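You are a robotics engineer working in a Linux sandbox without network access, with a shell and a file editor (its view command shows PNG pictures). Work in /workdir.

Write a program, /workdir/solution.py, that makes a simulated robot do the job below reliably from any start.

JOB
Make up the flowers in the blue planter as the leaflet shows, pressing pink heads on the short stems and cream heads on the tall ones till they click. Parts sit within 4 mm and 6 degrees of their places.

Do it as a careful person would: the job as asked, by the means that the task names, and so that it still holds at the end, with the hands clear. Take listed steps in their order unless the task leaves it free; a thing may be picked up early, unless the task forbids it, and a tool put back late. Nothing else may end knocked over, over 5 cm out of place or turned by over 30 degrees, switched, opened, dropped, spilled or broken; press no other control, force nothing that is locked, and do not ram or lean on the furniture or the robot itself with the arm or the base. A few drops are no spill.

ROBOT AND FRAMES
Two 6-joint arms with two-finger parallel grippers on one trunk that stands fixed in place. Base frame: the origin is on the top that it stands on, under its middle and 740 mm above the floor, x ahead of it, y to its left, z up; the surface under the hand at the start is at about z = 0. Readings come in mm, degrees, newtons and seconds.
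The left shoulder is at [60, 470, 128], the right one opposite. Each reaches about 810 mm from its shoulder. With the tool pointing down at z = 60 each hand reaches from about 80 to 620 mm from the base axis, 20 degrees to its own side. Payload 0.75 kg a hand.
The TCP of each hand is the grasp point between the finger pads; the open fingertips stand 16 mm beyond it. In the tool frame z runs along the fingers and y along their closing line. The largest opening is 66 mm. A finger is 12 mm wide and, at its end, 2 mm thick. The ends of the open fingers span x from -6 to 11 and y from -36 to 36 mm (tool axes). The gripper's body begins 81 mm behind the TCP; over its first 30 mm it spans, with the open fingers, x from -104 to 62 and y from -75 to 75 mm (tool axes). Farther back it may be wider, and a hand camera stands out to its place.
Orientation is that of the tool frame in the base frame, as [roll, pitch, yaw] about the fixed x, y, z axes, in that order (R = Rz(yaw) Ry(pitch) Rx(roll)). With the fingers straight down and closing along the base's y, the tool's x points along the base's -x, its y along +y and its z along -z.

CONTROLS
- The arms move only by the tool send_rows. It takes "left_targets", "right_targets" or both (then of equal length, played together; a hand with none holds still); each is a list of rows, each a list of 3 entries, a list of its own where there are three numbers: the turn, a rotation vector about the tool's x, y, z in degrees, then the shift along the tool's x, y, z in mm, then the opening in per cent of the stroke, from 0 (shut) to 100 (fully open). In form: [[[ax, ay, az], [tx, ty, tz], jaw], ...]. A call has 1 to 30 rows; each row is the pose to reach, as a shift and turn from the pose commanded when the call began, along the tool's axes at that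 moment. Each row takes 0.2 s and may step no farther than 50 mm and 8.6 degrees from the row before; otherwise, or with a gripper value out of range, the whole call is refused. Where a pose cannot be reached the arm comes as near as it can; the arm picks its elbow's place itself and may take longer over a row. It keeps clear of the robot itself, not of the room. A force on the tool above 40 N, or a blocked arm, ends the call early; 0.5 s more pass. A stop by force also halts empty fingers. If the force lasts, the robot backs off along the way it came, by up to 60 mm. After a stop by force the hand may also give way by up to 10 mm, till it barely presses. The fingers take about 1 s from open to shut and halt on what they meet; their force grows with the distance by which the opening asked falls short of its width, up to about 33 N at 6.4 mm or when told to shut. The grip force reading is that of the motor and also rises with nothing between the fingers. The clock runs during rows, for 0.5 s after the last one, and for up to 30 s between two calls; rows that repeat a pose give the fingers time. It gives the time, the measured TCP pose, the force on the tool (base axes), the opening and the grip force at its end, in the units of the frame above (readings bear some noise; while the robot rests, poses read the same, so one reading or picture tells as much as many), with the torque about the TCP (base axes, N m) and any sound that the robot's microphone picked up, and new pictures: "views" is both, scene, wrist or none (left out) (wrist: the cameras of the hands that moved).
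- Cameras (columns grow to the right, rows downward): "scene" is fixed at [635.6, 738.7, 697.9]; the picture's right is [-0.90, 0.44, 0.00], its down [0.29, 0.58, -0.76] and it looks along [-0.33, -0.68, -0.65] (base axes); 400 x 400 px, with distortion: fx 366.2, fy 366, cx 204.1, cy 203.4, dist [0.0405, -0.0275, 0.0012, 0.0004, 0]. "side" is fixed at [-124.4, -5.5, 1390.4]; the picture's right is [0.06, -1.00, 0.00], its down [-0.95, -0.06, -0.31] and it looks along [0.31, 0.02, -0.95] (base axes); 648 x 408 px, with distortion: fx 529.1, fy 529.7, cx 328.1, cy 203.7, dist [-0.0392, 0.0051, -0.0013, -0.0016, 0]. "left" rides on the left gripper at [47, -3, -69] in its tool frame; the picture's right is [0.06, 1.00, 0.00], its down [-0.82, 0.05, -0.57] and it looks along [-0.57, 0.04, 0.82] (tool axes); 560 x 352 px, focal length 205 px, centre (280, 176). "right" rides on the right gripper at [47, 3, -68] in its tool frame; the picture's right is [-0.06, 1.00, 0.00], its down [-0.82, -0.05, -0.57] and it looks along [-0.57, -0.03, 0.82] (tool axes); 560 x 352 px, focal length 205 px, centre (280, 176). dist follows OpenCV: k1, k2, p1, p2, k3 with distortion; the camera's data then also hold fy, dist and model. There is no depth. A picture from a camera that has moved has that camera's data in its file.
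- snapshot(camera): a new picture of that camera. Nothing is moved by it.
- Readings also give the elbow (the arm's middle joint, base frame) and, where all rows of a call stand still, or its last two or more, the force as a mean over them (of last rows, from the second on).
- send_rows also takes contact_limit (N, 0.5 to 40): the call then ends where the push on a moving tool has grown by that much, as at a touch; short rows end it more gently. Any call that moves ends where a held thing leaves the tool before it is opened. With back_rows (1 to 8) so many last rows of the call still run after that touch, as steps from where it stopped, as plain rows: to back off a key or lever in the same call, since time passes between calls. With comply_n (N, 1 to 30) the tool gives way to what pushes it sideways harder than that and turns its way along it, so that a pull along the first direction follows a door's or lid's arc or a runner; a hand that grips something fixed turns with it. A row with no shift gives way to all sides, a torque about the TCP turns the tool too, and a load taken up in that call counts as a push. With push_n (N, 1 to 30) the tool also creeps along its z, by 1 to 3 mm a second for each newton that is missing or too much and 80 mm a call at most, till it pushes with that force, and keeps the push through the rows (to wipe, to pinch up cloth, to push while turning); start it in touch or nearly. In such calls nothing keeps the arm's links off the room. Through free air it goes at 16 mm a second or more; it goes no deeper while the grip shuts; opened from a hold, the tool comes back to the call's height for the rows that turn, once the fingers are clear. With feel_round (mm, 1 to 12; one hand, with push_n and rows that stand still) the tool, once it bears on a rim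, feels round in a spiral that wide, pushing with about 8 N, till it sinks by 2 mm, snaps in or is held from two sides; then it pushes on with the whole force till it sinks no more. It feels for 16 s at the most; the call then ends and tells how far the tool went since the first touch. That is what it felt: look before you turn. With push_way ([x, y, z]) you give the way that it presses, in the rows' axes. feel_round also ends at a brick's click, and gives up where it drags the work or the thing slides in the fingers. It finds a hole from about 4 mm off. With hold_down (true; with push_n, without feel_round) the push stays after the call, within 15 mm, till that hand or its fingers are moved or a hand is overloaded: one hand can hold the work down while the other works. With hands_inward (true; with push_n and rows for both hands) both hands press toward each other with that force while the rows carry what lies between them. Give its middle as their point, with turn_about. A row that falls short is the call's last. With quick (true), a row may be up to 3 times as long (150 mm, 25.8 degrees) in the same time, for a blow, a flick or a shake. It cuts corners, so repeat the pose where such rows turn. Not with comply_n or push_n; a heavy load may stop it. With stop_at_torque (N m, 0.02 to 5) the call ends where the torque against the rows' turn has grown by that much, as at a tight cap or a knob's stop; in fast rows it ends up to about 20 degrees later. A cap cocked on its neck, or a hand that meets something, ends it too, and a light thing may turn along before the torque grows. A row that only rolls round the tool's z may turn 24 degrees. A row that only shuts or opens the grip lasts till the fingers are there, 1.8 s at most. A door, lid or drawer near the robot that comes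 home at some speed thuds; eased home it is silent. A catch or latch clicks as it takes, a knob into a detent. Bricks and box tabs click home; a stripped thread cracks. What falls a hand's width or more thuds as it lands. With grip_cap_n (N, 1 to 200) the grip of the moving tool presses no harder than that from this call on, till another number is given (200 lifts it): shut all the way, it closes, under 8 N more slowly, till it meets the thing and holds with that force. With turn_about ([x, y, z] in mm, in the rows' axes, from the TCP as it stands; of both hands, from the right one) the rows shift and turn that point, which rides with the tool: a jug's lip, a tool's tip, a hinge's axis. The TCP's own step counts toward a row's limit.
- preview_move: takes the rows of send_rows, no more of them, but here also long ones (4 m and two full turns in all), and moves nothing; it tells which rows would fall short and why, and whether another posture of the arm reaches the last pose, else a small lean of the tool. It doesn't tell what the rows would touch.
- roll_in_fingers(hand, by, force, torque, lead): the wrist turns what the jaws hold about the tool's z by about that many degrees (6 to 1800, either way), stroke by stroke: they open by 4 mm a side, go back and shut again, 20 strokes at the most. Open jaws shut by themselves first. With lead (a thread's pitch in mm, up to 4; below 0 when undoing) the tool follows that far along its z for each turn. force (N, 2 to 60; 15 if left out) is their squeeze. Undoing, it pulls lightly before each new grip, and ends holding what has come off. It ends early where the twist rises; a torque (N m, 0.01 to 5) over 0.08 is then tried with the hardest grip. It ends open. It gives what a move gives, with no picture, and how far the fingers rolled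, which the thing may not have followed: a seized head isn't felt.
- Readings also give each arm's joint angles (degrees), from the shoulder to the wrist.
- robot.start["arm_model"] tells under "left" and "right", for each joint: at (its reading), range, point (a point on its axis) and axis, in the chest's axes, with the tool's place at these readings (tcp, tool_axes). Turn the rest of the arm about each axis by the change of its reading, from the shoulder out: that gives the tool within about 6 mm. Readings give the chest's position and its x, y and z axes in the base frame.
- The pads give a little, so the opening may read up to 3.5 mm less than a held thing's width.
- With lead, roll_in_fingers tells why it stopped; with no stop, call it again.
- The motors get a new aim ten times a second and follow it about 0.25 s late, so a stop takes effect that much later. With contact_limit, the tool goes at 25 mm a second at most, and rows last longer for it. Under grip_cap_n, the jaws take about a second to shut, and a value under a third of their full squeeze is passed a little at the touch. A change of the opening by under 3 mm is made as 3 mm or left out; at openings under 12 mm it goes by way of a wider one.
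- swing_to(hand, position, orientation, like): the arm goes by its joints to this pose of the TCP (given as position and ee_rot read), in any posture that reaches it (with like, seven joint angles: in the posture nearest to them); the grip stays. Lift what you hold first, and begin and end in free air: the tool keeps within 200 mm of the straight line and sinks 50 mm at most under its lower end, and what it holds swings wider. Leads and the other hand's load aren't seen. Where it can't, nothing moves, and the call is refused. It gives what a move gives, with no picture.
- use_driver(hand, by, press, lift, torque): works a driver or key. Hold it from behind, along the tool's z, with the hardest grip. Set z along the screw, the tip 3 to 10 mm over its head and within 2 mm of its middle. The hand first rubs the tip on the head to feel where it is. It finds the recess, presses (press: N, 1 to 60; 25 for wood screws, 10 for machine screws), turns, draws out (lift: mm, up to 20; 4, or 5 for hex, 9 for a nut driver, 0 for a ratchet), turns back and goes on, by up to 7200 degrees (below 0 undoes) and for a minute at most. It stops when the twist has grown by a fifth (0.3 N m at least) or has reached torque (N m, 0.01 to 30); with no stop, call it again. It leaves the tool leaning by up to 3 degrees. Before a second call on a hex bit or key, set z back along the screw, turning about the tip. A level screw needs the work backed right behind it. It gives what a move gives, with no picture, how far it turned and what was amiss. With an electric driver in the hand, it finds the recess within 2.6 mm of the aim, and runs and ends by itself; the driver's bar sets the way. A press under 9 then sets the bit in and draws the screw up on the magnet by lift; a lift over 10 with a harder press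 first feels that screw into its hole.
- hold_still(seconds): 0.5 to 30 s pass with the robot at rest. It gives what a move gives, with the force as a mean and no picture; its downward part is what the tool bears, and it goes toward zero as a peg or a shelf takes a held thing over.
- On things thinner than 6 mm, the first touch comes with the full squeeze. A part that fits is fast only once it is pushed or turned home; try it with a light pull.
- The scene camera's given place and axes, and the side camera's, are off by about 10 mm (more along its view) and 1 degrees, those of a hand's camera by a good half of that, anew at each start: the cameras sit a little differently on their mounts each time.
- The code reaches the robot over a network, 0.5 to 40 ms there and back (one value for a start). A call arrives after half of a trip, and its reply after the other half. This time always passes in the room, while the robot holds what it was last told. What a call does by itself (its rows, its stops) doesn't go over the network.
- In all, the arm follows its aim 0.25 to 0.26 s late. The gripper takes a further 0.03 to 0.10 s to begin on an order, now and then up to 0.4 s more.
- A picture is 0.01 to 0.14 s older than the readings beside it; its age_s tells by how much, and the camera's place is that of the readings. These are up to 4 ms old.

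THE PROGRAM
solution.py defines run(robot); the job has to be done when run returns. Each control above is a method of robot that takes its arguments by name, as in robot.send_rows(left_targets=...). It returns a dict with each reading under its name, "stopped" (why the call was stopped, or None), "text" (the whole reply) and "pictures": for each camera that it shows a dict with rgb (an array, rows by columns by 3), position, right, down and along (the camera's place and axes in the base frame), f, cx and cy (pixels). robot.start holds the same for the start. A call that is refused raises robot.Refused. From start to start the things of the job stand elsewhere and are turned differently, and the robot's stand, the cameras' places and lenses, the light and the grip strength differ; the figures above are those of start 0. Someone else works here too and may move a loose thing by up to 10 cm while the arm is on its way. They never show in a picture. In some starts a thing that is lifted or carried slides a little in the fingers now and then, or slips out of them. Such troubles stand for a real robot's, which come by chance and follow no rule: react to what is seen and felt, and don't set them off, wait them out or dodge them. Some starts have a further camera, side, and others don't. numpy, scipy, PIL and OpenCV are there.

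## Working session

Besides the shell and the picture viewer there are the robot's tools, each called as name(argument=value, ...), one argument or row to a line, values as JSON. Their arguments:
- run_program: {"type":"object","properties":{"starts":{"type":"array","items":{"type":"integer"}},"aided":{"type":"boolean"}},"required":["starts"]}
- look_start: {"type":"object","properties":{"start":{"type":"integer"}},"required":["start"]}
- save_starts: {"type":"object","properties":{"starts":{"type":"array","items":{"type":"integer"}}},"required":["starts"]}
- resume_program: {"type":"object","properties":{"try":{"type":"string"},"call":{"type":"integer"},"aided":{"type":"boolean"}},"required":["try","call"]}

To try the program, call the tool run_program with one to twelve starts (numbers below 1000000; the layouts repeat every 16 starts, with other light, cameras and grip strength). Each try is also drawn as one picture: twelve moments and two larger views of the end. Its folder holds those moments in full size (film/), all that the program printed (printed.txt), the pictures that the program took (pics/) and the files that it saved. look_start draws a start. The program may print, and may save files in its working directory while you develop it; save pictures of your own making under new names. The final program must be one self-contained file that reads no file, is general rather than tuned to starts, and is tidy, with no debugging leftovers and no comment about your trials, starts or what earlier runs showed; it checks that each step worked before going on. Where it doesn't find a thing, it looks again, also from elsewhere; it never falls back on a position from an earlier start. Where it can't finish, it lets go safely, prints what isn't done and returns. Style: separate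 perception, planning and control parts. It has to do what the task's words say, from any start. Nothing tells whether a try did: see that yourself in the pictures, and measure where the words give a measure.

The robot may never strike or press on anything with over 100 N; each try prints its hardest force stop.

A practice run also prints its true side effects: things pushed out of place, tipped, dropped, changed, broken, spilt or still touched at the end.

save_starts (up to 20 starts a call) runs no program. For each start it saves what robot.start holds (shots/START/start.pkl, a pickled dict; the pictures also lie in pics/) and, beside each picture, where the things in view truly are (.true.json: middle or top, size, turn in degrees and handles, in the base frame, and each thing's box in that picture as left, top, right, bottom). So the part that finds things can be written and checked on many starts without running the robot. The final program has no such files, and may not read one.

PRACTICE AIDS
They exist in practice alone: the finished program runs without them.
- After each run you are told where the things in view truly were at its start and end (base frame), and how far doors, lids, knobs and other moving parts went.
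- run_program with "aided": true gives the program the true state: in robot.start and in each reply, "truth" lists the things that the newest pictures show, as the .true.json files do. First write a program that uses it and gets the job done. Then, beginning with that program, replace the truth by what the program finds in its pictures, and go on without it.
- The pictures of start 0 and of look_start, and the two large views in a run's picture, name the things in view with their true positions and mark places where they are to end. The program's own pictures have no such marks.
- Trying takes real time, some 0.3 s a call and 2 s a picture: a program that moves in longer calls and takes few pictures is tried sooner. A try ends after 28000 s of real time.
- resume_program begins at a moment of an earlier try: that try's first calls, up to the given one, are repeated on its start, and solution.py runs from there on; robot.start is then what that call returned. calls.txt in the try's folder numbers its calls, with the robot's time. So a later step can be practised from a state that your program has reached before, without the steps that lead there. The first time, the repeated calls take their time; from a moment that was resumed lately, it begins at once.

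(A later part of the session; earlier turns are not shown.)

```bash
cd /workdir && cat src/j_skills.py
```

```text
from i_rig import *
# ======================================================================================
# Control: handling the parts
# ======================================================================================

ROD_DEPTH, TRIES_PER_GRIP = 25.0, 4
# By family of parts: the ranges and slopes from which to watch one go in, and the spots to be seen round its seat.
WATCH = {'block': ((250, 300, 380, 480), (22, 32, 42), np.array([[x, 0, 5] for x in (-130, -60, 60, 130)])),
         'head': ((135, 165, 210, 280, 380), (10, 2, 20, 32), np.outer([-6, 0, 6, 14], UP)),
         **dict.fromkeys(('sprig', 'stem'), ((165, 200, 260, 340, 450), (33, 24, 45), np.outer([1, 12, 30, 55], UP)))}
# How well (mm) the seat has to be measured before a part is led in.
AIM_WITHIN = {'block': 1.3, 'sprig': 1.2, 'stem': 1.2, 'head': 0.7}


def backed(tool, by):
    return shifted(tool, -by * tool[:3, 2])


def has_slipped(held, grip):
    """Whether a held part sits so differently from a planned grip that the plan no longer holds."""
    slide = carry(inverse(held.frame), GRIP_POINT) - carry(grip.tool, GRIP_POINT)
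    return abs(slide[2]) > 6 or held.axis @ grip.tool[2, :3] < np.cos(10 * DEG)


class Place:
    """Where a part belongs: on a base, at a seat given in the base's frame, sunk in by a depth."""

    def __init__(self, kind, base, seat, depth):
        self.kind, self.base, self.seat, self.depth = kind, base, np.array(seat, float), depth

    @property
    def frame(self):
        return self.base.frame @ pose(self.seat - self.depth * UP)

    def goal(self):
        """A rod is let go part way in, and slides home by itself; the block had better not be turned round."""
        early = self.depth - ROD_DEPTH if self.base.kind == 'block' else 0
        return Goal(shifted(self.frame, early * UP) @ spins_for(self.kind), True,
                    np.array([0, 4]) if self.kind == 'block' else 0)

    def holds(self, part):
        """Whether a part is believed to be in this place."""
        return part.kind == self.kind and part.axis[2] > 0.99 and norm(part.at(0) - self.frame[:3, 3]) < 6

    def settle(self, part):
        """Takes it that a part is in this place."""
        part.frame = laid_level(self.frame, pose(self.frame[:3, 3], part.frame[:3, :3]))
        part.fitted = True
        return part


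class Skills:
    """Picks parts up, hands them over, puts them down and fits them; a step that fails raises a setback."""

    def __init__(self, rig):
        self.rig = rig

    @property
    def room(self):
        return self.rig.room

    @contextlib.contextmanager
    def way_out(self, arm, opening, tool=None):
        """After a setback at close quarters, a hand that holds nothing opens and goes back to a pose."""
        tool = arm.tool if tool is None else tool
        try:
            yield
        except Setback:
            if not arm.held:
                arm.grip(opening)
                arm.go_straight(tool, 8)
            raise

    def confirm(self, arm, thing, reach):
        """Refines where a loose thing is, by the camera of the hand that goes for it; a setback if it isn't there."""
        fit = refit_thing(thing, arm.look(), reach, self.rig.screens([thing]))
        log('confirm', thing.kind, round(fit.agreement, 2), len(fit.hits), fit.moved[:3], fit.moved[3:] / DEG)  # dev
        show('confirm', *[(view, fit.frame, fit) for view in fit.views])  # dev
        if fit.agreement < LEAST_AGREEMENT:
            raise Setback(f'the {thing.kind} is not where it was', thing.middle)
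        thing.frame = fit.frame
        thing.settled()

    @staticmethod
    def close_on(arm, thing, grasp, where=None):
        """Moves in the last bit and shuts the fingers."""
        arm.creep(np.zeros(3), grasp[:3, 3], grasp[:3, 2])
        if (grasp[:3, 3] - arm.tool[:3, 3]) @ grasp[:3, 2] > 4:
            raise Setback(f'the fingers did not get round the {thing.kind}', where)
        part = inverse(arm.tool) @ thing.frame
        arm.grip(0)
        log('closed', arm.opening, arm.link.reply[arm.hand + '_finger_force'], between_pads(thing.kind, part)[:3, 3], between_pads(thing.kind, part)[:3, 2])  # dev
        if not is_held_width(thing.kind, arm.opening):
            raise Setback(f'the fingers did not shut on the {thing.kind}', where)
        arm.held, arm.tries_left = Thing(thing.kind, between_pads(thing.kind, part)), TRIES_PER_GRIP

    def pick(self, thing, motion):
        """Takes a loose thing and lifts it, looking at it again and again on the way in."""
        rig, arm = self.rig, self.rig.arms[motion.hand]
        rig.park(rig.other(arm))
        rig.move(arm, motion.postures[0])
        self.confirm(arm, thing, 7)
        arm.grip(motion.opening)
        with self.way_out(arm, motion.opening):
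            for back in (30, 9):
                motion = rig.planner.adjusted_pick(thing, motion)
                grasp = arm.model.tool(motion.postures[AT_PART])
                if motion.cost > WORST_COST or pose_gap(grasp, arm.tool)[1] > 35 * DEG:
                    raise Setback(f'the {thing.kind} lies otherwise than it seemed')
                rig.slide(arm, backed(grasp, back), 8)
                self.confirm(arm, thing, 4)
            self.close_on(arm, thing, grasp, thing.middle)
            self.room.things.remove(thing)
            lifted = arm.go_straight(shifted(arm.tool, PICK_WAY[-1][1] * UP), 8)
            rig.check_hold(arm)
            if not lifted:
                self.let_go(arm)
                raise Setback(f'the {thing.kind} could not be lifted', thing.middle)

    def let_go(self, arm):
        """Opens the fingers; gives the part as it was let go."""
        part, arm.held = Thing(arm.held.kind, arm.tool @ arm.held.frame), None
        arm.grip(OPENING[family(part.kind)][1])
        self.room.things.append(part)
        return part

    @staticmethod
    def draw_back(arm):
        arm.go_straight(backed(arm.tool, PLACE_WAY[-1][0]), 8)

    def hand_over(self, give, take):
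        """Passes the held part to the other hand, whose camera leads it to its grip."""
        rig = self.rig
        giver, taker = rig.arms[give.hand], rig.arms[take.hand]
        rig.park(taker)
        rig.move(giver, give.postures[-1])
        taker.grip(take.opening)
        rig.move(taker, take.postures[0])
        seen = Thing(giver.held.kind, giver.held.frame)
        with self.way_out(taker, take.opening):
            for back in (30, 9):
                view = taker.look()
                rig.check_hold(giver)
                fit = find_held(seen, giver.hand, view, rig.screens((), [giver]), False)
                if fit is None:
                    raise Setback(f'the {seen.kind} is not to be seen in the fingers')
                log('handover', round(fit.agreement, 2), len(fit.hits), fit.moved[:3], fit.moved[3:] / DEG)  # dev
                show('handover', (view, giver.tool @ fit.frame, fit))  # dev
                seen.frame, giver.held.frame = fit.frame, between_pads(seen.kind, fit.frame)
                if has_slipped(giver.held, give.grip):
                    raise Setback(f'the {seen.kind} has slipped in the fingers')
                part = Thing(seen.kind, giver.tool @ fit.frame)
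                grasps = part.frame @ spins_for(part.kind, 2) @ take.grip.tool
                grasp = min(grasps, key=lambda tool: pose_gap(tool, taker.tool)[1])
                rig.slide(taker, backed(grasp, back), 8)
            self.close_on(taker, part, grasp)
        giver.held = None
        giver.grip(give.opening)
        giver.go_straight(backed(giver.tool, HANDOVER_WAY[0][0]), 8)
        rig.check_hold(taker)
        rig.park(giver)

    def put_down(self, motion):
        """Sets the held part down on the table; gives the part."""
        rig, arm = self.rig, self.rig.arms[motion.hand]
        rig.park(rig.other(arm))
        rig.move(arm, motion.postures[0])
        down = arm.model.tool(motion.postures[AT_PART])
        with self.way_out(arm, motion.opening):
            rig.slide(arm, shifted(down, 12 * UP), 8)
        arm.creep(np.zeros(3), down[:3, 3] - 2 * UP, -UP, 2.0, 4.0)
        part = self.let_go(arm).settled()
        self.draw_back(arm)
        return part

    def lower_and_release(self, arm):
        """Lets the held part down where the hand is, for want of a better way to be rid of it."""
        start, (centres, radii) = arm.tool, arm.model.balls(arm.q, arm.opening, arm.load)
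        arm.go_straight(shifted(start, -(centres[:, 2] - radii - 4).min() * UP), 5, contact_limit=15)
        self.let_go(arm)
        arm.go_straight(start, 8)

    def fit(self, place, motion):
        """Brings the held part to its place and fits it there; gives the part."""
        rig, arm = self.rig, self.rig.arms[motion.hand]
        watcher = rig.other(arm)
        rig.park(watcher)
        rig.move(arm, motion.postures[0])
        level, home = arm.tool[2, 3], True
        try:
            gauge = self.line_up(arm, watcher, place, motion.grip)
            if place.kind == 'block':
                self.seat_block(arm, place, gauge)
            elif 'head' in place.kind:
                home = self.press_head(arm, watcher, place, gauge)
            else:
                self.insert_rod(arm, gauge)
        except Setback:
            if arm.held:
                arm.go_straight(shifted(arm.tool, max(level - arm.tool[2, 3], 0) * UP), 6)
            else:
                arm.grip(motion.opening)
                self.draw_back(arm)
            raise
        part = place.settle(self.let_go(arm))
        part.home = home
        self.draw_back(arm)
        return part

    def measure(self, arm, watcher, place, gauge):
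        """Takes a picture into the gauge; gives which of 'part' and 'base' it failed to show."""
        view, screens = watcher.look(), self.rig.screens([place.base], [arm])
        self.rig.check_hold(arm)
        part = find_held(gauge.part, arm.hand, view, screens + gauge.base.solids(), True)
        held = Thing(place.kind, arm.tool @ (part or gauge.part).frame)
        base = find_base(gauge.base, place.seat, view, screens + held.solids())
        log('gauge', *[fit and (round(fit.agreement, 2), len(fit.hits), round(fit.end_seen(end), 2)) for fit, end in ((part, 0), (base, place.seat[2]))])  # dev
        show('gauge', (view, held.frame, part or Fit(SHAPES[place.kind], held.frame, [], [1] * 6)), (view, (base or gauge.base).frame, base or Fit(SHAPES[place.base.kind], held.frame, [], [1] * 6)))  # dev
        if part and base:
            gauge.add(view.eye, part, base)
            arm.held.frame = between_pads(place.kind, part.frame)
        return [name for name, fit in (('part', part), ('base', base)) if not fit]

    def line_up(self, arm, watcher, place, grip):
        """Brings the part's foot just above its seat, watched from two sides by the other hand's camera."""
        rig, gauge, unseen = self.rig, Gauge(arm.held, place.base, place.seat), []
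        ranges, slopes, spots = WATCH[family(place.kind)]
        seat, spots = carry(place.base.frame, place.seat), carry(place.base.frame, place.seat + spots)
        green = [solid for thing in self.room.things if thing is not place.base
                 and family(thing.kind) in ('sprig', 'stem') for solid in thing.solids()]
        sight = Sight(spots, ranges, slopes, [place.base], green * (place.kind != 'block'))
        if place.kind == 'block':
            sight.used.append(carry(place.base.frame, 300 * EX))
        for _ in range(5):
            first = gauge.last is None
            sight.points = np.vstack([spots] + [carry(arm.tool, arm.held.at(5))] * first)
            if not rig.turn_to(watcher, sight):
                break
            eye, missing = carry(watcher.tool, watcher.model.mount[:3, 3]), self.measure(arm, watcher, place, gauge)
            if missing:
                unseen += missing
                sight.useless.append(eye)
                if first and unseen.count('base') > 1:
                    break
                continue
            sight.used = [eye] + sight.used * (not first)
            if has_slipped(arm.held, grip):
                raise Setback(f'the {place.kind} has slipped in the fingers')
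            if first:
                rig.slide(arm, gauge.over_seat(arm.tool, 24), 8)
                rig.slide(arm, gauge.over_seat(arm.tool, 14), 5)
                if 'head' in place.kind:
                    self.measure(arm, watcher, place, gauge)
            elif gauge.spread < AIM_WITHIN[family(place.kind)]:
                break
        if gauge.last is None and 'base' in unseen:
            raise Setback(f'the {place.base.kind} is not where it was', seat)
        if gauge.spread > 2 * AIM_WITHIN[family(place.kind)]:
            raise Setback(f'the {place.kind} and its place cannot be seen well')
        drift = (carry(gauge.base.frame, place.seat) - seat) * [0.4, 0.4, 0]
        self.room.move_arrangement(place.base, shifted(place.base.frame, drift))
        rig.slide(arm, gauge.over_seat(arm.tool, 10), 4)
        return gauge

    def find_opening(self, arm, gauge, depth, resistance):
        """Lowers the foot so far into its seat; where it lands on the rim, feels round for the opening."""
        arm.creep(gauge.foot, gauge.goal + 2.5 * UP, -UP, 2.5)
        arm.creep(gauge.foot, gauge.goal - depth * UP, -UP, 1.5, resistance)
        if gauge.depth(arm.tool) < depth - 2:
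            log('feeling at', gauge.depth(arm.tool), gauge.goal - carry(arm.tool, gauge.foot))  # dev
            above = gauge.goal + (1.5 - gauge.depth(arm.tool)) * UP
            arm.relax()
            self.rig.slide(arm, shifted(arm.tool, above + 3 * UP - carry(arm.tool, gauge.foot)), 2)
            arm.creep(gauge.foot, above, -UP, 1.5, resistance)
            arm.push_down(5, feel_round=5)
        self.rig.check_hold(arm)

    def sink(self, arm, gauge, depth):
        """Lowers a part that has entered its seat straight down to a depth; gives by how much it falls short."""
        to_go = depth - gauge.depth(arm.tool)
        if to_go < -4:
            self.rig.slide(arm, shifted(arm.tool, -to_go * UP), 5)
        elif gauge.depth(arm.tool) > 3.5:
            arm.creep(gauge.foot, carry(arm.tool, gauge.foot) - to_go * UP, -UP, 4.5, 8.0)
        log('depth', gauge.depth(arm.tool))  # dev
        self.rig.check_hold(arm)
        return depth - gauge.depth(arm.tool)

    def seat_block(self, arm, place, gauge):
        """If one end catches on the rim, the block swivels; it is then drawn lengthwise till that end drops in."""
        self.find_opening(arm, gauge, 8, 6.0)
        short = self.sink(arm, gauge, place.depth + 3)
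        for way in (gauge.base.frame[:3, 0], -gauge.base.frame[:3, 0]):
            if 7 < short < place.depth - 5:
                arm.relax()
                self.rig.slide(arm, shifted(arm.tool, 7 * UP), 3)
                arm.creep(gauge.foot, gauge.goal + 9 * way - gauge.depth(arm.tool) * UP, way)
                short = self.sink(arm, gauge, place.depth + 3)
        if short > 7:
            raise Setback('the block did not go into the planter')
        self.room.move_arrangement(place.base, shifted(place.base.frame, gauge.aside(arm.tool) * 0.7))

    def insert_rod(self, arm, gauge):
        self.find_opening(arm, gauge, 5, 4.0)
        if self.sink(arm, gauge, ROD_DEPTH) > 6:
            raise Setback(f'the {arm.held.kind} did not go into its hole')

    def press(self, arm, gauge, least):
        """Presses the head ever harder; true at its click. Gives up if it is held up above the least depth."""
        link, free = self.rig.link, arm.force[2]
        clicks = link.clicks
        arm.creep(gauge.foot, gauge.goal - 2.5 * UP, -UP, 1.2, 4.0, 0.75)
        for _ in range(18):
            log('      press', round(arm.force[2] - free, 1), round(gauge.depth(arm.tool), 1))  # dev
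            if link.clicks > clicks or arm.force[2] - free > 9 and gauge.depth(arm.tool) < least:
                break
            if not arm.lean(-(4 if arm.force[2] < 34 else 14) * UP):
                break
        return link.clicks > clicks

    def press_head(self, arm, watcher, place, gauge):
        """Presses the head onto its stem; true if it clicked, false if it is on but did not."""
        arm.creep(gauge.foot, gauge.goal + 4.5 * UP, -UP, 2.0)
        self.measure(arm, watcher, place, gauge)
        clicked = self.press(arm, gauge, 1.6)
        if not clicked:
            before = gauge.depth(arm.tool)
            arm.relax()
            if gauge.depth(arm.tool) > before + 1.5:
                clicked = self.press(arm, gauge, 1.6)
        if not clicked:
            arm.relax()
            self.rig.slide(arm, shifted(arm.tool, (gauge.depth(arm.tool) + 14) * UP), 4)
            # Unless the stem's tip shows in its place again, the stem has come up with the head.
            if self.measure(arm, watcher, place, gauge) == ['base']:
                clicked = self.press(arm, gauge, -np.inf)
        entered = clicked or gauge.depth(arm.tool) > 3
        arm.relax()
        if not entered:
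            self.rig.check_hold(arm)
            raise Setback(f'the {place.kind} missed its stem')
        return clicked

    def check_fitted(self, part, watcher):
        """Looks whether a part sits in its place, from a second side if the first doesn't bear that out."""
        rig = self.rig
        screens = rig.screens([part], [rig.other(watcher)])
        view = watcher.look()
        verdicts = [shows_part(view, part, screens)]
        spot = part.at(min(60, LENGTH[part.kind] / 2 + 15))
        sight = Sight(spot[None], (200, 260, 340, 450), (30, 15, 45), [part])
        sight.useless.append(view.eye)
        if not verdicts[0] and rig.turn_to(watcher, sight):
            verdicts.append(shows_part(watcher.look(), part, screens))
        return any(verdicts) or False not in verdicts
```

```bash
cd /workdir && cat src/k_job.py
```

```text
from j_skills import *
# ======================================================================================
# The job, in the leaflet's order
# ======================================================================================

STEPS = [(kind, hole) for kind, holes in (
    ('block', [None]), ('sprig', [0, 2, 4, 6]), ('short stem', [1, 3, 5]), ('pink head', [1, 3, 5]),
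    ('tall stem', [7, 8, 9, 10]), ('cream head', [7, 8, 9, 10])) for hole in holes]
MOST_SETBACKS, MOST_SETBACKS_IN_ALL = 10, 70
# Setbacks, and what pictures without the expected content may cause in the numerical work.
FAULTS = (Setback, ArithmeticError, LookupError, ValueError, cv2.error)
SEARCH_SPOTS = np.array([[x, y, 0] for x in (230, 500) for y in (0, 270, -270, 540)], float)


class Missing(Setback):
    """A part that is needed is not known to be anywhere."""

    def __init__(self, kind):
        super().__init__(f'no loose {kind} is in sight')
        self.kind = kind


class Job:
    """Fills the places one by one, recovers from setbacks, and checks the result."""

    def __init__(self, robot):
        self.rig = Rig(robot)
        self.skills = Skills(self.rig)
        self.done, self.within_reach, self.searched_in_vain, self.setbacks = {}, set(), [], 0

    def loose(self, kind):
        return [thing for thing in self.rig.room.of_kind(kind) if not thing.fitted]

    def place_of(self, kind, hole, done):
        """Where a part belongs; None if what it goes into or onto is not among the steps done."""
        if kind == 'block':
            if not self.loose('planter'):
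                raise Missing('planter')
            planter = self.loose('planter')[0]
            for block in self.loose('block'):
                planter.frame = laid_level(planter.frame, pose(planter.at(0), block.frame[:3, :3]))
            return Place(kind, planter, PLANTER_RIM * UP, PLANTER_RIM - PLANTER_FLOOR)
        if 'head' in kind:
            stem = done.get(('short stem' if kind == 'pink head' else 'tall stem', hole))
            return stem and Place(kind, stem, LENGTH[stem.kind] * UP, PEG_LENGTH)
        block = done.get(('block', None))
        return block and Place(kind, block, HOLES[hole] + BLOCK_SIZE[2] * UP, BLOCK_SIZE[2])

    def in_the_way(self, place):
        """Loose parts that lie in or on the planter, or on the block that is to go into it."""
        boxes = [Solid(box.frame @ pose(LENGTH[box.kind] * UP), [*size[:2] / 2, 14]) for box, size in
                 [(place.base, PLANTER_SIZE - 6)] + [(block, BLOCK_SIZE - 6) for block in self.loose('block')]]
        boxes += [Solid(place.base.frame @ pose(25 * UP), BLOCK_SIZE / 2)]
        return [thing for thing in self.rig.room.things if thing.kind not in ('planter', 'block')
                and (clearance(boxes, thing.balls()[:, :3], 30) - thing.balls()[:, 3]).min() < 0]

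    def hemmed_in(self):
        """Loose parts that would be much harder to take in their turn, when more stands in the planter."""
        planner, planned, hemmed = self.rig.planner, dict(self.done), []
        for kind, steps in itertools.groupby(STEPS, lambda step: step[0]):
            for step in steps:
                planned[step] = planned.get(step) or Thing(kind, self.place_of(*step, planned).frame)
            gone = [thing for earlier, _ in planned for thing in self.loose(earlier)]
            added = [part for part in planned.values() if part and not part.fitted]
            for thing in self.loose(kind):
                if thing not in self.within_reach:
                    later = planner.pick_cost(thing, gone, added)
                    if later > GOOD_COST / 2 and later > planner.pick_cost(thing) + 3:
                        hemmed.append(thing)
                    else:
                        self.within_reach.add(thing)
        return hemmed

    def choose(self, things, goal):
        """The thing that gets to the goal best, and how."""
        planner, options = self.rig.planner, []
        picks = {thing: planner.all_picks(thing) for thing in things}
        for plan in [planner.transfer] * bool(goal) + [planner.best_transfer]:
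            options += [(thing, plan(thing, goal, picks[thing])) for thing in things if picks[thing]]
            options = [option for option in options if option[1]]
            if any(transfer.cost < GOOD_COST + 3 for _, transfer in options):
                break
        return min(options, key=lambda option: option[1].cost, default=(None, None))

    @contextlib.contextmanager
    def trying(self, *motions):
        """Has the motions shunned from now on if they end in a setback."""
        try:
            yield
        except Setback:
            self.rig.planner.shun(*motions)
            raise

    def fetch(self, place):
        """Picks up a part for a place, or first one that has to be moved to a spare place."""
        urgent = self.in_the_way(place) if place.kind == 'block' else self.hemmed_in()
        things = [thing for thing in urgent if thing.kind != place.kind] or urgent or self.loose(place.kind)
        if not things:
            raise Missing(place.kind)
        thing, transfer = self.choose(things, place.goal() if things[0].kind == place.kind else None)
        self.within_reach.update(things if thing is None else [thing])
        if thing is None:
            thing = things[self.rig.chance.integers(len(things))]
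            raise Setback(f'no way to take a {thing.kind} was found', thing.middle)
        log('PICK', thing.kind, thing.middle.round(), transfer.pick.hand, round(transfer.pick.cost, 1), round(transfer.cost, 1), 'handover' * bool(transfer.handover), 'relay' * (not transfer.goal.fitted))  # dev
        with self.trying(transfer.pick):
            self.skills.pick(thing, transfer.pick)

    def bring(self, arm, place):
        """Takes the held part a step toward a place; gives it once fitted.

        It goes to the table instead if it isn't for that place, or if it had better be gripped anew.
        """
        held, skills = arm.held, self.skills
        holding = Motion(arm.hand, Grip(held.kind, inverse(held.frame)), arm.opening, None, 0.0)
        goal = place.goal() if place and held.kind == place.kind and arm.tries_left > 0 else None
        arm.tries_left -= 1
        transfer = self.rig.planner.best_transfer(held, goal, [holding])
        if transfer is None:
            raise Setback(f'no way to go on with the {held.kind} was found')
        log('HOLD', held.kind, arm.hand, round(transfer.cost, 1), 'handover' * bool(transfer.handover), 'relay' * (not transfer.goal.fitted))  # dev
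        with self.trying(*transfer.handover or [transfer.place]):
            if transfer.handover:
                skills.hand_over(*transfer.handover)
                return None
            if not transfer.goal.fitted:
                self.within_reach.add(skills.put_down(transfer.place))
                return None
            part = skills.fit(place, transfer.place)
        with contextlib.suppress(Setback):
            part.fitted = skills.check_fitted(part, self.rig.other(arm))
        if not part.fitted:
            self.rig.room.things.remove(part)
            raise Setback(f'the {part.kind} is not to be seen in its place', part.middle)
        return part

    def advance(self, place):
        """Takes the next step toward filling a place; gives the part once it is fitted."""
        for thing in self.loose(place.kind):
            if place.holds(thing) and 'head' not in place.kind:
                return place.settle(thing)
        return self.bring(self.rig.holder, place) if self.rig.holder else self.fetch(place)

    def search(self, kind):
        """Looks for a part, first over all of the table, then from nearer by, spot by spot; false if in vain."""
        if self.searched_in_vain.count(kind) < 2:
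            self.rig.survey()
            for spot in SEARCH_SPOTS:
                if not self.loose(kind):
                    self.rig.look_around(spot)
            self.searched_in_vain += [kind] * (not self.loose(kind))
        return bool(self.loose(kind))

    def recover(self, setback):
        """Looks again at where a setback happened; false if there is no use in going on."""
        rig = self.rig
        for arm in rig.arms.values():
            if not arm.held and arm.opening < 15:
                arm.grip(25)
        if isinstance(setback, Missing):
            return self.search(setback.kind)
        if setback.where is not None and not rig.look_around(setback.where):
            rig.survey()
        return True

    def fill(self, kind, hole):
        """Fits one part, trying again after setbacks; gives the part, or None if it has to give up."""
        self.rig.planner.shunned.clear()
        most, trouble = min(self.setbacks + MOST_SETBACKS, MOST_SETBACKS_IN_ALL), None
        for _ in range(4 * MOST_SETBACKS):
            if self.setbacks >= most:
                break
            try:
                setback, trouble = trouble, None
                if setback and not self.recover(setback):
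                    break
                place = self.place_of(kind, hole, self.done)
                part = place and self.advance(place)
                if part or not place:
                    return part
            except FAULTS as fault:
                print(f'{kind}: {fault}')
                log('SETBACK', fault if isinstance(fault, Setback) else 'CRASH ' + __import__('traceback').format_exc())  # dev
                self.setbacks, trouble = self.setbacks + 1, fault if isinstance(fault, Setback) else None
        return None

    def fill_all(self):
        for step in STEPS:
            if not self.done.get(step):
                log('STEP', *step, job=self)  # dev
                self.done[step] = self.fill(*step)

    def clear_hands(self):
        """Puts down what is still held, and parks both arms."""
        rig = self.rig
        for _ in range(4):
            if rig.holder:
                with contextlib.suppress(*FAULTS):
                    self.bring(rig.holder, None)
        if rig.holder:
            with contextlib.suppress(Setback):
                self.skills.lower_and_release(rig.holder)
        for arm in 2 * list(rig.arms.values()):
            with contextlib.suppress(Setback):
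                rig.park(arm)

    def inspect(self):
        """Looks at the arrangement from several sides, and forgets the parts that are seen not to be in it."""
        rig, block = self.rig, self.done.get(('block', None))
        if not block:
            return
        points = carry(block.frame, [[x, 0, z] for x in (-105, 105) for z in (60, 190)])
        views = rig.views_of(Sight(points, (330, 400, 480), (35, 25, 45), rig.room.arrangement()), 3)
        lost = []
        for step, part in self.done.items():
            verdicts = [shows_part(view, part, rig.screens([part])) for view in views if part]
            if not any(verdicts) and verdicts.count(False) > 1:
                lost.append(step)
        log('INSPECT', lost)  # dev
        for step in lost:
            print(f'{step[0]}: it is no longer to be seen in its place')
            rig.room.things.remove(self.done.pop(step))
        if lost:
            rig.look_around(block.middle, 200)

    def report(self):
        """Prints what isn't done."""
        faults = []
        for kind, hole in STEPS:
            part, name = self.done.get((kind, hole)), kind if hole is None else f'{kind} at hole {hole + 1}'
            if not part or not part.home:
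                faults.append(f'{name} ({"pressed on, but no click was heard" if part else "not fitted"})')
        print('Not done: ' + ', '.join(faults) if faults else 'The arrangement is made up.')

    def run(self):
        try:
            if self.rig.planner is None:
                self.rig.first_survey()
            self.fill_all()
            self.clear_hands()
            log('STEP', 'inspect', job=self)  # dev
            self.inspect()
            self.fill_all()
        except FAULTS as fault:
            print(f'Giving up: {fault}')
            log('CRASH', __import__('traceback').format_exc())  # dev
        if self.rig.planner:
            self.clear_hands()
        self.report()


def run(robot):
    Job(robot).run()
```

```bash
cd /workdir && cat src/e_find.py
```

```text
from d_fit import *
# ======================================================================================
# Perception: finding the parts
# ======================================================================================

LEAST_AGREEMENT = 0.35


def open_mask(view):
    """One where neither the fingers nor an arm are in the camera's way, else zero."""
    mask = clear_mask(view).astype(np.uint8)
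    for hand, model in view.models.items():
        centres, radii = model.balls(view.joints[hand], view.openings[hand])
        first = HAND_BALLS if hand == view.hand else 0
        for pixel, depth, radius in zip(*view.project(centres[first:]), radii[first:]):
            if depth > radius and np.abs(pixel).max() < 2000:
                size = 1.1 * radius * view.focal / depth * np.sqrt(norm(view.local_rays(pixel)))
                cv2.circle(mask, pixel.astype(int), int(size + 2), 0, -1)
    return mask


class Evidence:
    """Tells for points in space by how many pictures a colour is borne out there, less those that deny it."""

    NEUTRAL, SCALE = 70, 200.0

    def __init__(self, views):
        self.views, self.maps = views, {}
        for view in views:
            mask = open_mask(view)
            for colour in ('stalk', 'leaf', 'pink', 'cream', 'oak', 'blue'):
                amount = (self.SCALE * COLOURS[colour](*tints(view))).astype(np.uint8)
                self.maps.setdefault(colour, []).append(np.where(mask, amount, np.uint8(self.NEUTRAL)))
            view.cache.pop('tints')

    def support(self, colour, points, slack=0, shown=None):
        """slack widens the colour by so many pixels; shown(eye) tells which points a camera can see."""
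        flat = np.zeros(((points.size // 1500 + 1) * 500, 3), np.float32)
        flat[:points.size // 3] = points.reshape(-1, 3)
        total = np.zeros(points.shape[:-1], np.float32)
        for view, image in zip(self.views, self.maps[colour]):
            if slack:
                image = cv2.dilate(image, np.ones((2 * slack + 1, 2 * slack + 1), np.uint8))
            x, y, depth = cv2.split(cv2.transform(flat.reshape(-1, 500, 3), inverse(view.camera)[:3]))
            scale = np.float32(view.focal) / np.maximum(depth, np.float32(1e-3))
            amount = cv2.remap(image, x * scale + np.float32(view.centre[0]), y * scale + np.float32(view.centre[1]),
                               cv2.INTER_LINEAR, borderValue=self.NEUTRAL)
            vote = (amount - np.float32(self.NEUTRAL)) * np.minimum(scale * 2.3, 1) ** 2 * (depth > 40)
            total += vote.ravel()[:total.size].reshape(total.shape) * (1 if shown is None else shown(view.eye))
        return total / self.SCALE

    def peaks(self, colour, low, high, least):
        """Points of a 3 mm lattice with at least this support."""
        coarse = lattice(low, high, 9.0).reshape(-1, 3)
        coarse = coarse[self.support(colour, coarse, 4) > least]
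        fine = (coarse[:, None] + lattice([-3] * 3, [3] * 3, 3.0).reshape(-1, 3)).reshape(-1, 3)
        return fine[self.support(colour, fine) > least]

    def explain(self, thing):
        """Makes the pixels that a known thing covers count neither for nor against anything else."""
        for k, view in enumerate(self.views):
            for piece in SHAPES[thing.kind]:
                pixels, depth = view.project(carry(thing.frame, piece.corners))
                if depth.min() > 20:
                    hull = cv2.convexHull(pixels.astype(np.float32)).round().astype(np.int32)
                    for images in self.maps.values():
                        cv2.fillConvexPoly(images[k], hull, self.NEUTRAL)
                        cv2.polylines(images[k], [hull], True, self.NEUTRAL, 4)


def fit_thing(thing, views, reach, slack=1.0, screens=(), shapes=SHAPES):
    """Fits a loose thing to the views that see it best; slack scales how far it may be off."""
    def closeness(view):
        pixel, depth = view.project(thing.middle)
        return (depth > 30) * sample(clear_mask(view), pixel[None, None])[0, 0] / norm(view.eye - thing.middle)

    spread = {'planter': [4, 4, 1, 0.2, 0.2, 2], 'block': [4, 4, 2, 1, 1, 2]}.get(thing.kind, [3, 3, 3, 4, 4, 0.1])
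    above = -np.inf
    if thing.kind == 'planter':
        above = thing.at(35)[2]
    elif 'stem' in thing.kind and thing.axis[2] > 0.95:
        above = thing.at(55)[2]
    best = sorted(views, key=closeness, reverse=True)[:10]
    return Fit(shapes[thing.kind], thing.frame, best, slack * np.array(spread),
               (0, 0, LENGTH[thing.kind] / 2), thing.frame[:3, :3], above=above, screens=screens).run(reach)


def narrowing(stem, end, view, screens):
    """By how much (mm) a stem looks thinner at one end than a little farther along; NaN if that isn't seen."""
    way = np.sign(LENGTH[stem.kind] / 2 - end)
    rod = lathe([(end, STEM_RADIUS), (end + 26 * way, STEM_RADIUS)], 'green')
    for _, points, pixels, normals in outline(view, stem.frame, [rod], screens=screens, spacing=0.7):
        pixel_size = view.project(stem.at(end))[1] / view.focal
        miss, clearness = find_edges(view, 'green', pixels, normals, max(1.8 / pixel_size, 1.5))
        along = way * (carry(inverse(stem.frame), points)[:, 2] - end)
        side = (points - stem.at(end)) @ unit(np.cross(stem.axis, view.eye - stem.at(end))) / STEM_RADIUS
        strips = [miss[(np.abs(along - middle) < half) & (sign * side > 0.9) & (clearness > 0.5)]
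                  for middle, half in ((18, 5), (5, 3)) for sign in (1, -1)]
        if min(map(len, strips)) > 3 and abs(unit(view.eye - stem.at(end)) @ stem.axis) < 0.8:
            return pixel_size * np.array([np.median(strip) for strip in strips]) @ [1, 1, -1, -1]
    return np.nan


def refit_thing(thing, view, reach, screens):
    """Fits a loose thing to a picture from near by; a head or a lying stem may turn out to be another way round."""
    best = fit_thing(thing, [view], reach, 1.0, screens, RAISED_SHAPES)
    if 'stem' in thing.kind and thing.axis[2] < 0.95:
        stem, length = Thing(thing.kind, best.frame), LENGTH[thing.kind]
        foot, top = (narrowing(stem, end, view, screens) - (STEM_RADIUS - PEG_RADIUS) for end in (0, length))
        log('ends', foot, top)  # dev
        if np.nansum([foot, -top]) > 0.4:
            best.frame = upright_frame(stem.at(length), -stem.axis)
    if 'head' in thing.kind and best.evenness < 0.8:
        bowl, least = carry(best.frame, BOWL_HEIGHT * UP), max(best.evenness + 0.12, 0.68)
        for axis in np.vstack([UP, -UP, sphere_directions(40)]):
            fit = fit_thing(Thing(thing.kind, upright_frame(bowl - BOWL_HEIGHT * axis, axis)), [view], 4, 1.5, screens,
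                            RAISED_SHAPES)
            if fit.evenness > least:
                best, least = fit, fit.evenness
    return best


def best_fit(kind, frames, views, reach, slack):
    """The thing as it fits best, starting from each of the frames, and how well it does."""
    if not frames:
        return None, 0
    fit = max((fit_thing(Thing(kind, frame), views, reach, slack) for frame in frames), key=lambda f: f.agreement)
    return Thing(kind, fit.frame).settled(), fit.agreement


def box_frames(evidence, kind, low, high, foot, pitches):
    """Frames in which the planter or the block may stand at a level, going by the patch of its colour and size."""
    colour, size, level = ('blue', PLANTER_SIZE, 36) if kind == 'planter' else ('oak', BLOCK_SIZE, 46)
    spots = lattice([*low[:2], foot + level], [*high[:2], foot + level], 4.0)[:, :, 0]
    support = np.clip(evidence.support(colour, spots), -2, 2)
    found = []
    for angle in np.arange(0, 180, 4) * DEG:
        local = np.abs(lattice([-160, -160, 0], [160, 160, 0], 4.0)[:, :, 0] @ axis_turn(2, angle))
        outside = (local - size / 2)[..., :2].max(2)
        kernel = (outside < 0) - 0.6 * ((outside > 8) & (outside < 24))
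        score = cv2.filter2D(support, -1, kernel / (outside < 0).sum(), borderType=cv2.BORDER_CONSTANT)
        found.append((score.max(), angle, spots.reshape(-1, 3)[score.argmax()] - level * UP))
    score, angle, centre = max(found, key=lambda entry: entry[0])
    return [pose(centre + shift * heading(angle), axis_turn(2, angle + flip) @ axis_turn(1, pitch * DEG))
            for shift in (0, -14, 14, -28, 28) for flip in (0, np.pi)[:1 + (kind == 'block')] for pitch in pitches
            if score > 0.7]


def find_box(evidence, kind, low, high, seated):
    """The planter or the block, which unless seated may also rest on the planter's rim; None if there is none."""
    stands = [(PLANTER_FLOOR * seated, [0])]
    if kind == 'block' and not seated:
        stands += [(PLANTER_RIM, [0]), ((PLANTER_RIM + PLANTER_FLOOR) / 2, [-8, 8])]
    best, least = None, 0.25
    for stand in stands:
        frames = box_frames(evidence, kind, low, high, *stand) if least < 0.55 else []
        thing, agreement = best_fit(kind, frames, evidence.views, 10, 1.5)
        log('box', kind, stand, agreement, thing and thing.middle)  # dev
        if agreement > least:
            best, least = thing, agreement
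    return best


def trace_line(evidence, point):
    """The green line through a point: a point on it, its direction, and its two ends from there."""
    ways = sphere_directions(700)
    way = ways[evidence.support('stalk', point + ways[:, None] * np.arange(-6, 43, 4)[:, None]).sum(1).argmax()]
    along = np.arange(-201, 202, 3.0)
    for _ in range(3):
        across = lattice([-4, -4, 0], [4, 4, 0], 2.0).reshape(-1, 3) @ turn_between(UP, way).T
        spots = point + along[:, None, None] * way + across
        support = evidence.support('stalk', spots)
        summed = np.cumsum(support.max(1) - 0.3 * support[len(along) // 2].max())
        first, last = summed[:len(along) // 2].argmin() + 1, len(along) // 2 + summed[len(along) // 2:].argmax()
        spots, weight = spots[first:last + 1].reshape(-1, 3), np.maximum(support[first:last + 1].ravel(), 1e-3) ** 2
        ends = point + along[[first, last], None] * way
        if along[last] - along[first] < 30:
            break
        middle = np.average(spots, 0, weight)
        way = np.linalg.eigh(np.cov(spots.T, aweights=weight))[1][:, 2]
        point = middle + (point - middle) @ way * way
    return point, way, np.sort((ends - point) @ way)


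def name_rod(evidence, point, way, ends):
    """What a green line is: a sprig, a stem or (None) neither."""
    if ends[1] - ends[0] < 40:
        return None, 0
    along = np.arange(-250, 251, 2.0)
    ring = 9 * heading(np.arange(6) * np.pi / 3) @ turn_between(UP, way).T
    line = point + along[:, None] * way
    stalk, leaves = evidence.support('stalk', line), np.median(evidence.support('leaf', line[:, None] + ring), 1)
    sprigs = []
    for sign in (1, -1):
        for foot in along[np.abs(along - ends[int(sign < 0)]) < 40]:
            height = sign * (along - foot)
            leafy = leaves[(height > 80) & (height < 110)].mean()
            bare = stalk[(height > 0) & (height < BARE_STALK)].mean() - 0.3 * stalk[np.abs(height + 7) < 7].mean()
            sprigs.append((leafy + bare, leafy, upright_frame(point + foot * way, sign * way)))
    _, leafy, frame = max(sprigs, key=lambda entry: entry[0])
    if leafy > 0.3:
        return best_fit('sprig', [frame], evidence.views, 3, 1)
    bottom, top = sorted(point + ends[:, None] * way, key=lambda end: end[2])
    way, length = unit(top - bottom), ends[1] - ends[0]
    between = (LENGTH['short stem'] + LENGTH['tall stem']) / 2
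    if way[2] > 0.95 and top[2] > 120:
        kind = 'short stem' if top[2] - 7 < between else 'tall stem'
        return best_fit(kind, [upright_frame(top - LENGTH[kind] * way, way)], evidence.views, 4, 1)
    if length > 100:
        kind = 'short stem' if length < between else 'tall stem'
        frames = [upright_frame((top + bottom - sign * LENGTH[kind] * way) / 2, sign * way) for sign in (1, -1)]
        return best_fit(kind, frames, evidence.views, 4, 1)
    return None, 0


def name_head(evidence, point, heights):
    """The head that has the point on its axis at one of these heights; None if there is no bowl."""
    axes = np.vstack([UP, -UP, sphere_directions(150)])
    axes, feet = np.vstack([axes] * len(heights)), np.vstack([point - height * axes for height in heights])
    possible = (feet + 25 * axes)[:, 2] > 10
    if not possible.any():
        return None, 0
    axes, feet = axes[possible], feet[possible]
    centres = feet + 25 * axes
    green = (evidence.support('stalk', feet + 37 * axes, 1, lambda eye: (unit(eye - centres) * axes).sum(1) > 0.45)
             + evidence.support('stalk', feet + 5 * axes, 0, lambda eye: (unit(eye - centres) * axes).sum(1) < 0.35))
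    rings = np.array([15 * heading(np.arange(8) * np.pi / 4) @ turn_between(UP, axis).T for axis in axes])
    pink, cream = (evidence.support(colour, centres[:, None] + rings).mean(1) for colour in ('pink', 'cream'))
    kind, bowl = ('pink head', pink) if pink.max() > 0.5 * max(cream.max(), 1) else ('cream head', cream)
    score, frames = np.where(bowl > 0, green + bowl, -np.inf), []
    while len(frames) < 4 and score.max() > 0:
        best = score.argmax()
        frames.append(upright_frame(feet[best], axes[best]))
        score[(axes @ axes[best] > 0.9) & (norm(feet - feet[best]) < 20)] = -np.inf
    return best_fit(kind, frames, evidence.views, 4, 1.5)


def find_small_parts(evidence, low, high, allowed):
    """Sprigs, stems and heads in a box of space, the clearest first; allowed(points) rules places out."""
    things = []
    for colour, size, heights in (('stalk', 8, (36, 7)), ('pink', 25, (25,))):
        spots = evidence.peaks(colour, low, high, 0.9)
        spots = spots[allowed(spots) & ((colour == 'stalk') | (spots[:, 2] < 90))]
        for _ in range(40):
            support = evidence.support(colour, spots)
            spots, support = spots[support > 0.9], support[support > 0.9]
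            if not len(spots):
                break
            spot, thing, agreement = spots[support.argmax()], None, 0
            if colour == 'stalk':
                thing, agreement = name_rod(evidence, *trace_line(evidence, spot))
            if agreement < LEAST_AGREEMENT and spot[2] < 110:
                near = norm(spots - spot) < size
                thing, agreement = name_head(evidence, np.average(spots[near], 0, support[near] ** 4), heights)
            if agreement >= LEAST_AGREEMENT and not any(thing.same_as(other) for other in things):
                things.append(thing)
                evidence.explain(thing)
            spots = spots[norm(spots - spot) > 1.7 * size]
    return things


def between_pads(kind, frame):
    """A part's frame in the tool's, as shut fingers make it: centred and, unless it is round, squared up."""
    grip = carry(inverse(frame), GRIP_POINT) * UP
    if kind == 'block':
        square = turn_between(frame[:3, 1], EY * np.sign(frame[1, 1]))
    else:
        square = turn_between(frame[:3, 2], frame[:3, 2] * [1, 'head' in kind, 1])
    return pose(carry(frame, grip) * [1, 0, 1], square @ frame[:3, :3]) @ pose(-grip)


# How a held part may have slipped, the likeliest first: how unlikely that is, its swivel between the fingers
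# (degrees), and its slides along itself and toward the fingertips (mm).
SLIPS = sorted((abs(angle) / 300 + abs(slide) / 120 + out / 100, angle, slide, out) for angle, slide, out in
               itertools.product((0, -9, 9, -20, 20, -34, 34, -50, 50), (0, -5, 5, -11, 11, -19, 19), (0, 7)))


def find_held(held, hand, view, screens, by_foot):
    """Fits a held part, in its hand's tool frame, to the other hand's picture; None if that doesn't show it well.

    by_foot asks that the part's lower end be seen as well.
    """
    tool = view.models[hand].tool(view.joints[hand])
    need = by_foot * {'block': 0, 'head': 0.3}.get(family(held.kind), 0.65)
    spread, axes = [3, 3, 3, 1.5, 4, 1], np.eye(3)
    if 'head' in held.kind:
        # A bowl may sit askew in any way, but a picture only tells its turn about the line of sight.
        spread, axes = [3, 3, 3, 1.5, 1.5, 7], turn_between(UP, carry(inverse(tool), view.eye) - held.middle)
    best, best_score = None, 0.45
    for doubt, angle, slide, out in SLIPS:
        frame = (pose(GRIP_POINT + out * UP, axis_turn(1, angle * DEG)) @ pose(-GRIP_POINT)
                 @ held.frame @ pose(slide * UP))
        fit = Fit(RAISED_SHAPES[held.kind], frame, [view], spread, carry(inverse(frame), GRIP_POINT) * UP, axes, tool,
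                  screens=screens).run(5)
        score = fit.agreement * (1 - need * (1 - fit.end_seen(0))) * min(len(fit.hits) / 20, 1) - doubt
        if score > best_score:
            best, best_score = fit, score
        if best_score > max(0.65 - 2 * doubt, 0.5):
            break
    return best


def find_base(base, seat, view, screens):
    """Fits the part that another is to go into or onto, near the seat; None if the picture doesn't show it there."""
    if 'stem' not in base.kind:
        fit = Fit(SHAPES[base.kind], base.frame, [view], [3, 3, 3, 0.4, 0.4, 1], seat, screens=screens,
                  above=base.at(LENGTH[base.kind] - 9)[2]).run(6)
        return fit if fit.agreement > 0.5 else None
    for rise in (0, -4, 4):
        fit = Fit(SHAPES[base.kind], shifted(base.frame, rise * UP), [view], [3, 3, 3, 1, 1, 0.1], seat,
                  above=carry(base.frame, seat)[2] - 40, screens=screens).run(6)
        if fit.agreement > 0.5 and fit.end_seen(seat[2]) > 0.6:
            return fit
    return None


def shows_part(view, part, screens):
    """Whether a picture shows a part where it is believed to be; None if it shows too little of that place."""
    fit = Fit(RAISED_SHAPES[part.kind], part.frame, [view], [2.5, 2.5, 2.5, 1, 1, 1], screens=screens).run(5)
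    log('shows', part.kind, round(fit.agreement, 2), len(fit.hits), fit.moved[:3])  # dev
    show('fitted', (view, fit.frame, fit))  # dev
    return None if len(fit.hits) < 8 else bool(fit.agreement > 0.4)


class Gauge:
    """Where a held part's foot has to go, in its arm's own terms.

    Each picture shows both the foot and its seat, so that the errors of the camera's place cancel out;
    what the pictures tell across their lines of sight is put together.
    """

    def __init__(self, held, base, seat):
        self.part, self.base, self.seat = Thing(held.kind, held.frame), Thing(base.kind, base.frame), seat
        self.foot, self.goal, self.last = held.at(0), carry(base.frame, seat), None
        self.doubt = (3 + 0.025 * norm(self.foot)) ** 2 * np.eye(3)

    @property
    def spread(self):
        """How far the goal may be off sideways."""
        return np.sqrt(np.linalg.eigvalsh(self.doubt[:2, :2])[1])

    def add(self, eye, part, base):
        """Takes in the fits of the part and of its base to one picture."""
        tool = part.carrier
        foot, axes = carry(tool, self.foot), tool[:3, :3]
        if self.last is not None:
            self.doubt += (0.1 + 0.015 * norm(foot - self.last)) ** 2 * np.eye(3)
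        across = upright_frame(foot, foot - eye)[:3, :2].T
        news = across @ (foot - (tool @ part.frame)[:3, 3] + carry(base.frame, self.seat) - self.goal)
        noise = axes @ part.doubt_at(np.zeros(3)) @ axes.T + base.doubt_at(self.seat)
        noise = across @ noise @ across.T + np.diag([0.6, 0.15]) ** 2
        if news @ np.linalg.solve(across @ self.doubt @ across.T + noise, news) > 20:
            log('   surprise', news)  # dev
            self.doubt += 9 * np.eye(3)
        gain = self.doubt @ across.T @ np.linalg.inv(across @ self.doubt @ across.T + noise)
        self.goal, self.doubt, self.last = self.goal + gain @ news, self.doubt - gain @ across @ self.doubt, foot
        self.part.frame, self.base.frame = part.frame, base.frame
        log('   goal', self.goal, 'change', gain @ news, 'sd', self.spread, 'tilt', (tool @ part.frame)[:2, 2] / DEG)  # dev

    def depth(self, tool):
        """How far below its seat the foot is."""
        return self.goal[2] - carry(tool, self.foot)[2]

    def aside(self, tool):
        """How far beside its seat the foot is."""
        return (carry(tool, self.foot) - self.goal) * [1, 1, 0]

    def over_seat(self, tool, height):
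        """The tool pose that holds the part upright so high over its seat; a block also lines up with its base."""
        axes = (tool @ self.part.frame)[:3, :3]
        change = turn_between(axes[:, 2], UP)
        if self.part.kind == 'block':
            change = axis_turn(2, wrap(bearing(self.base.frame[:3, 0]) - bearing(change @ axes[:, 0]), np.pi)) @ change
        return pose(self.goal + height * UP, change @ tool[:3, :3]) @ pose(-self.foot)
```

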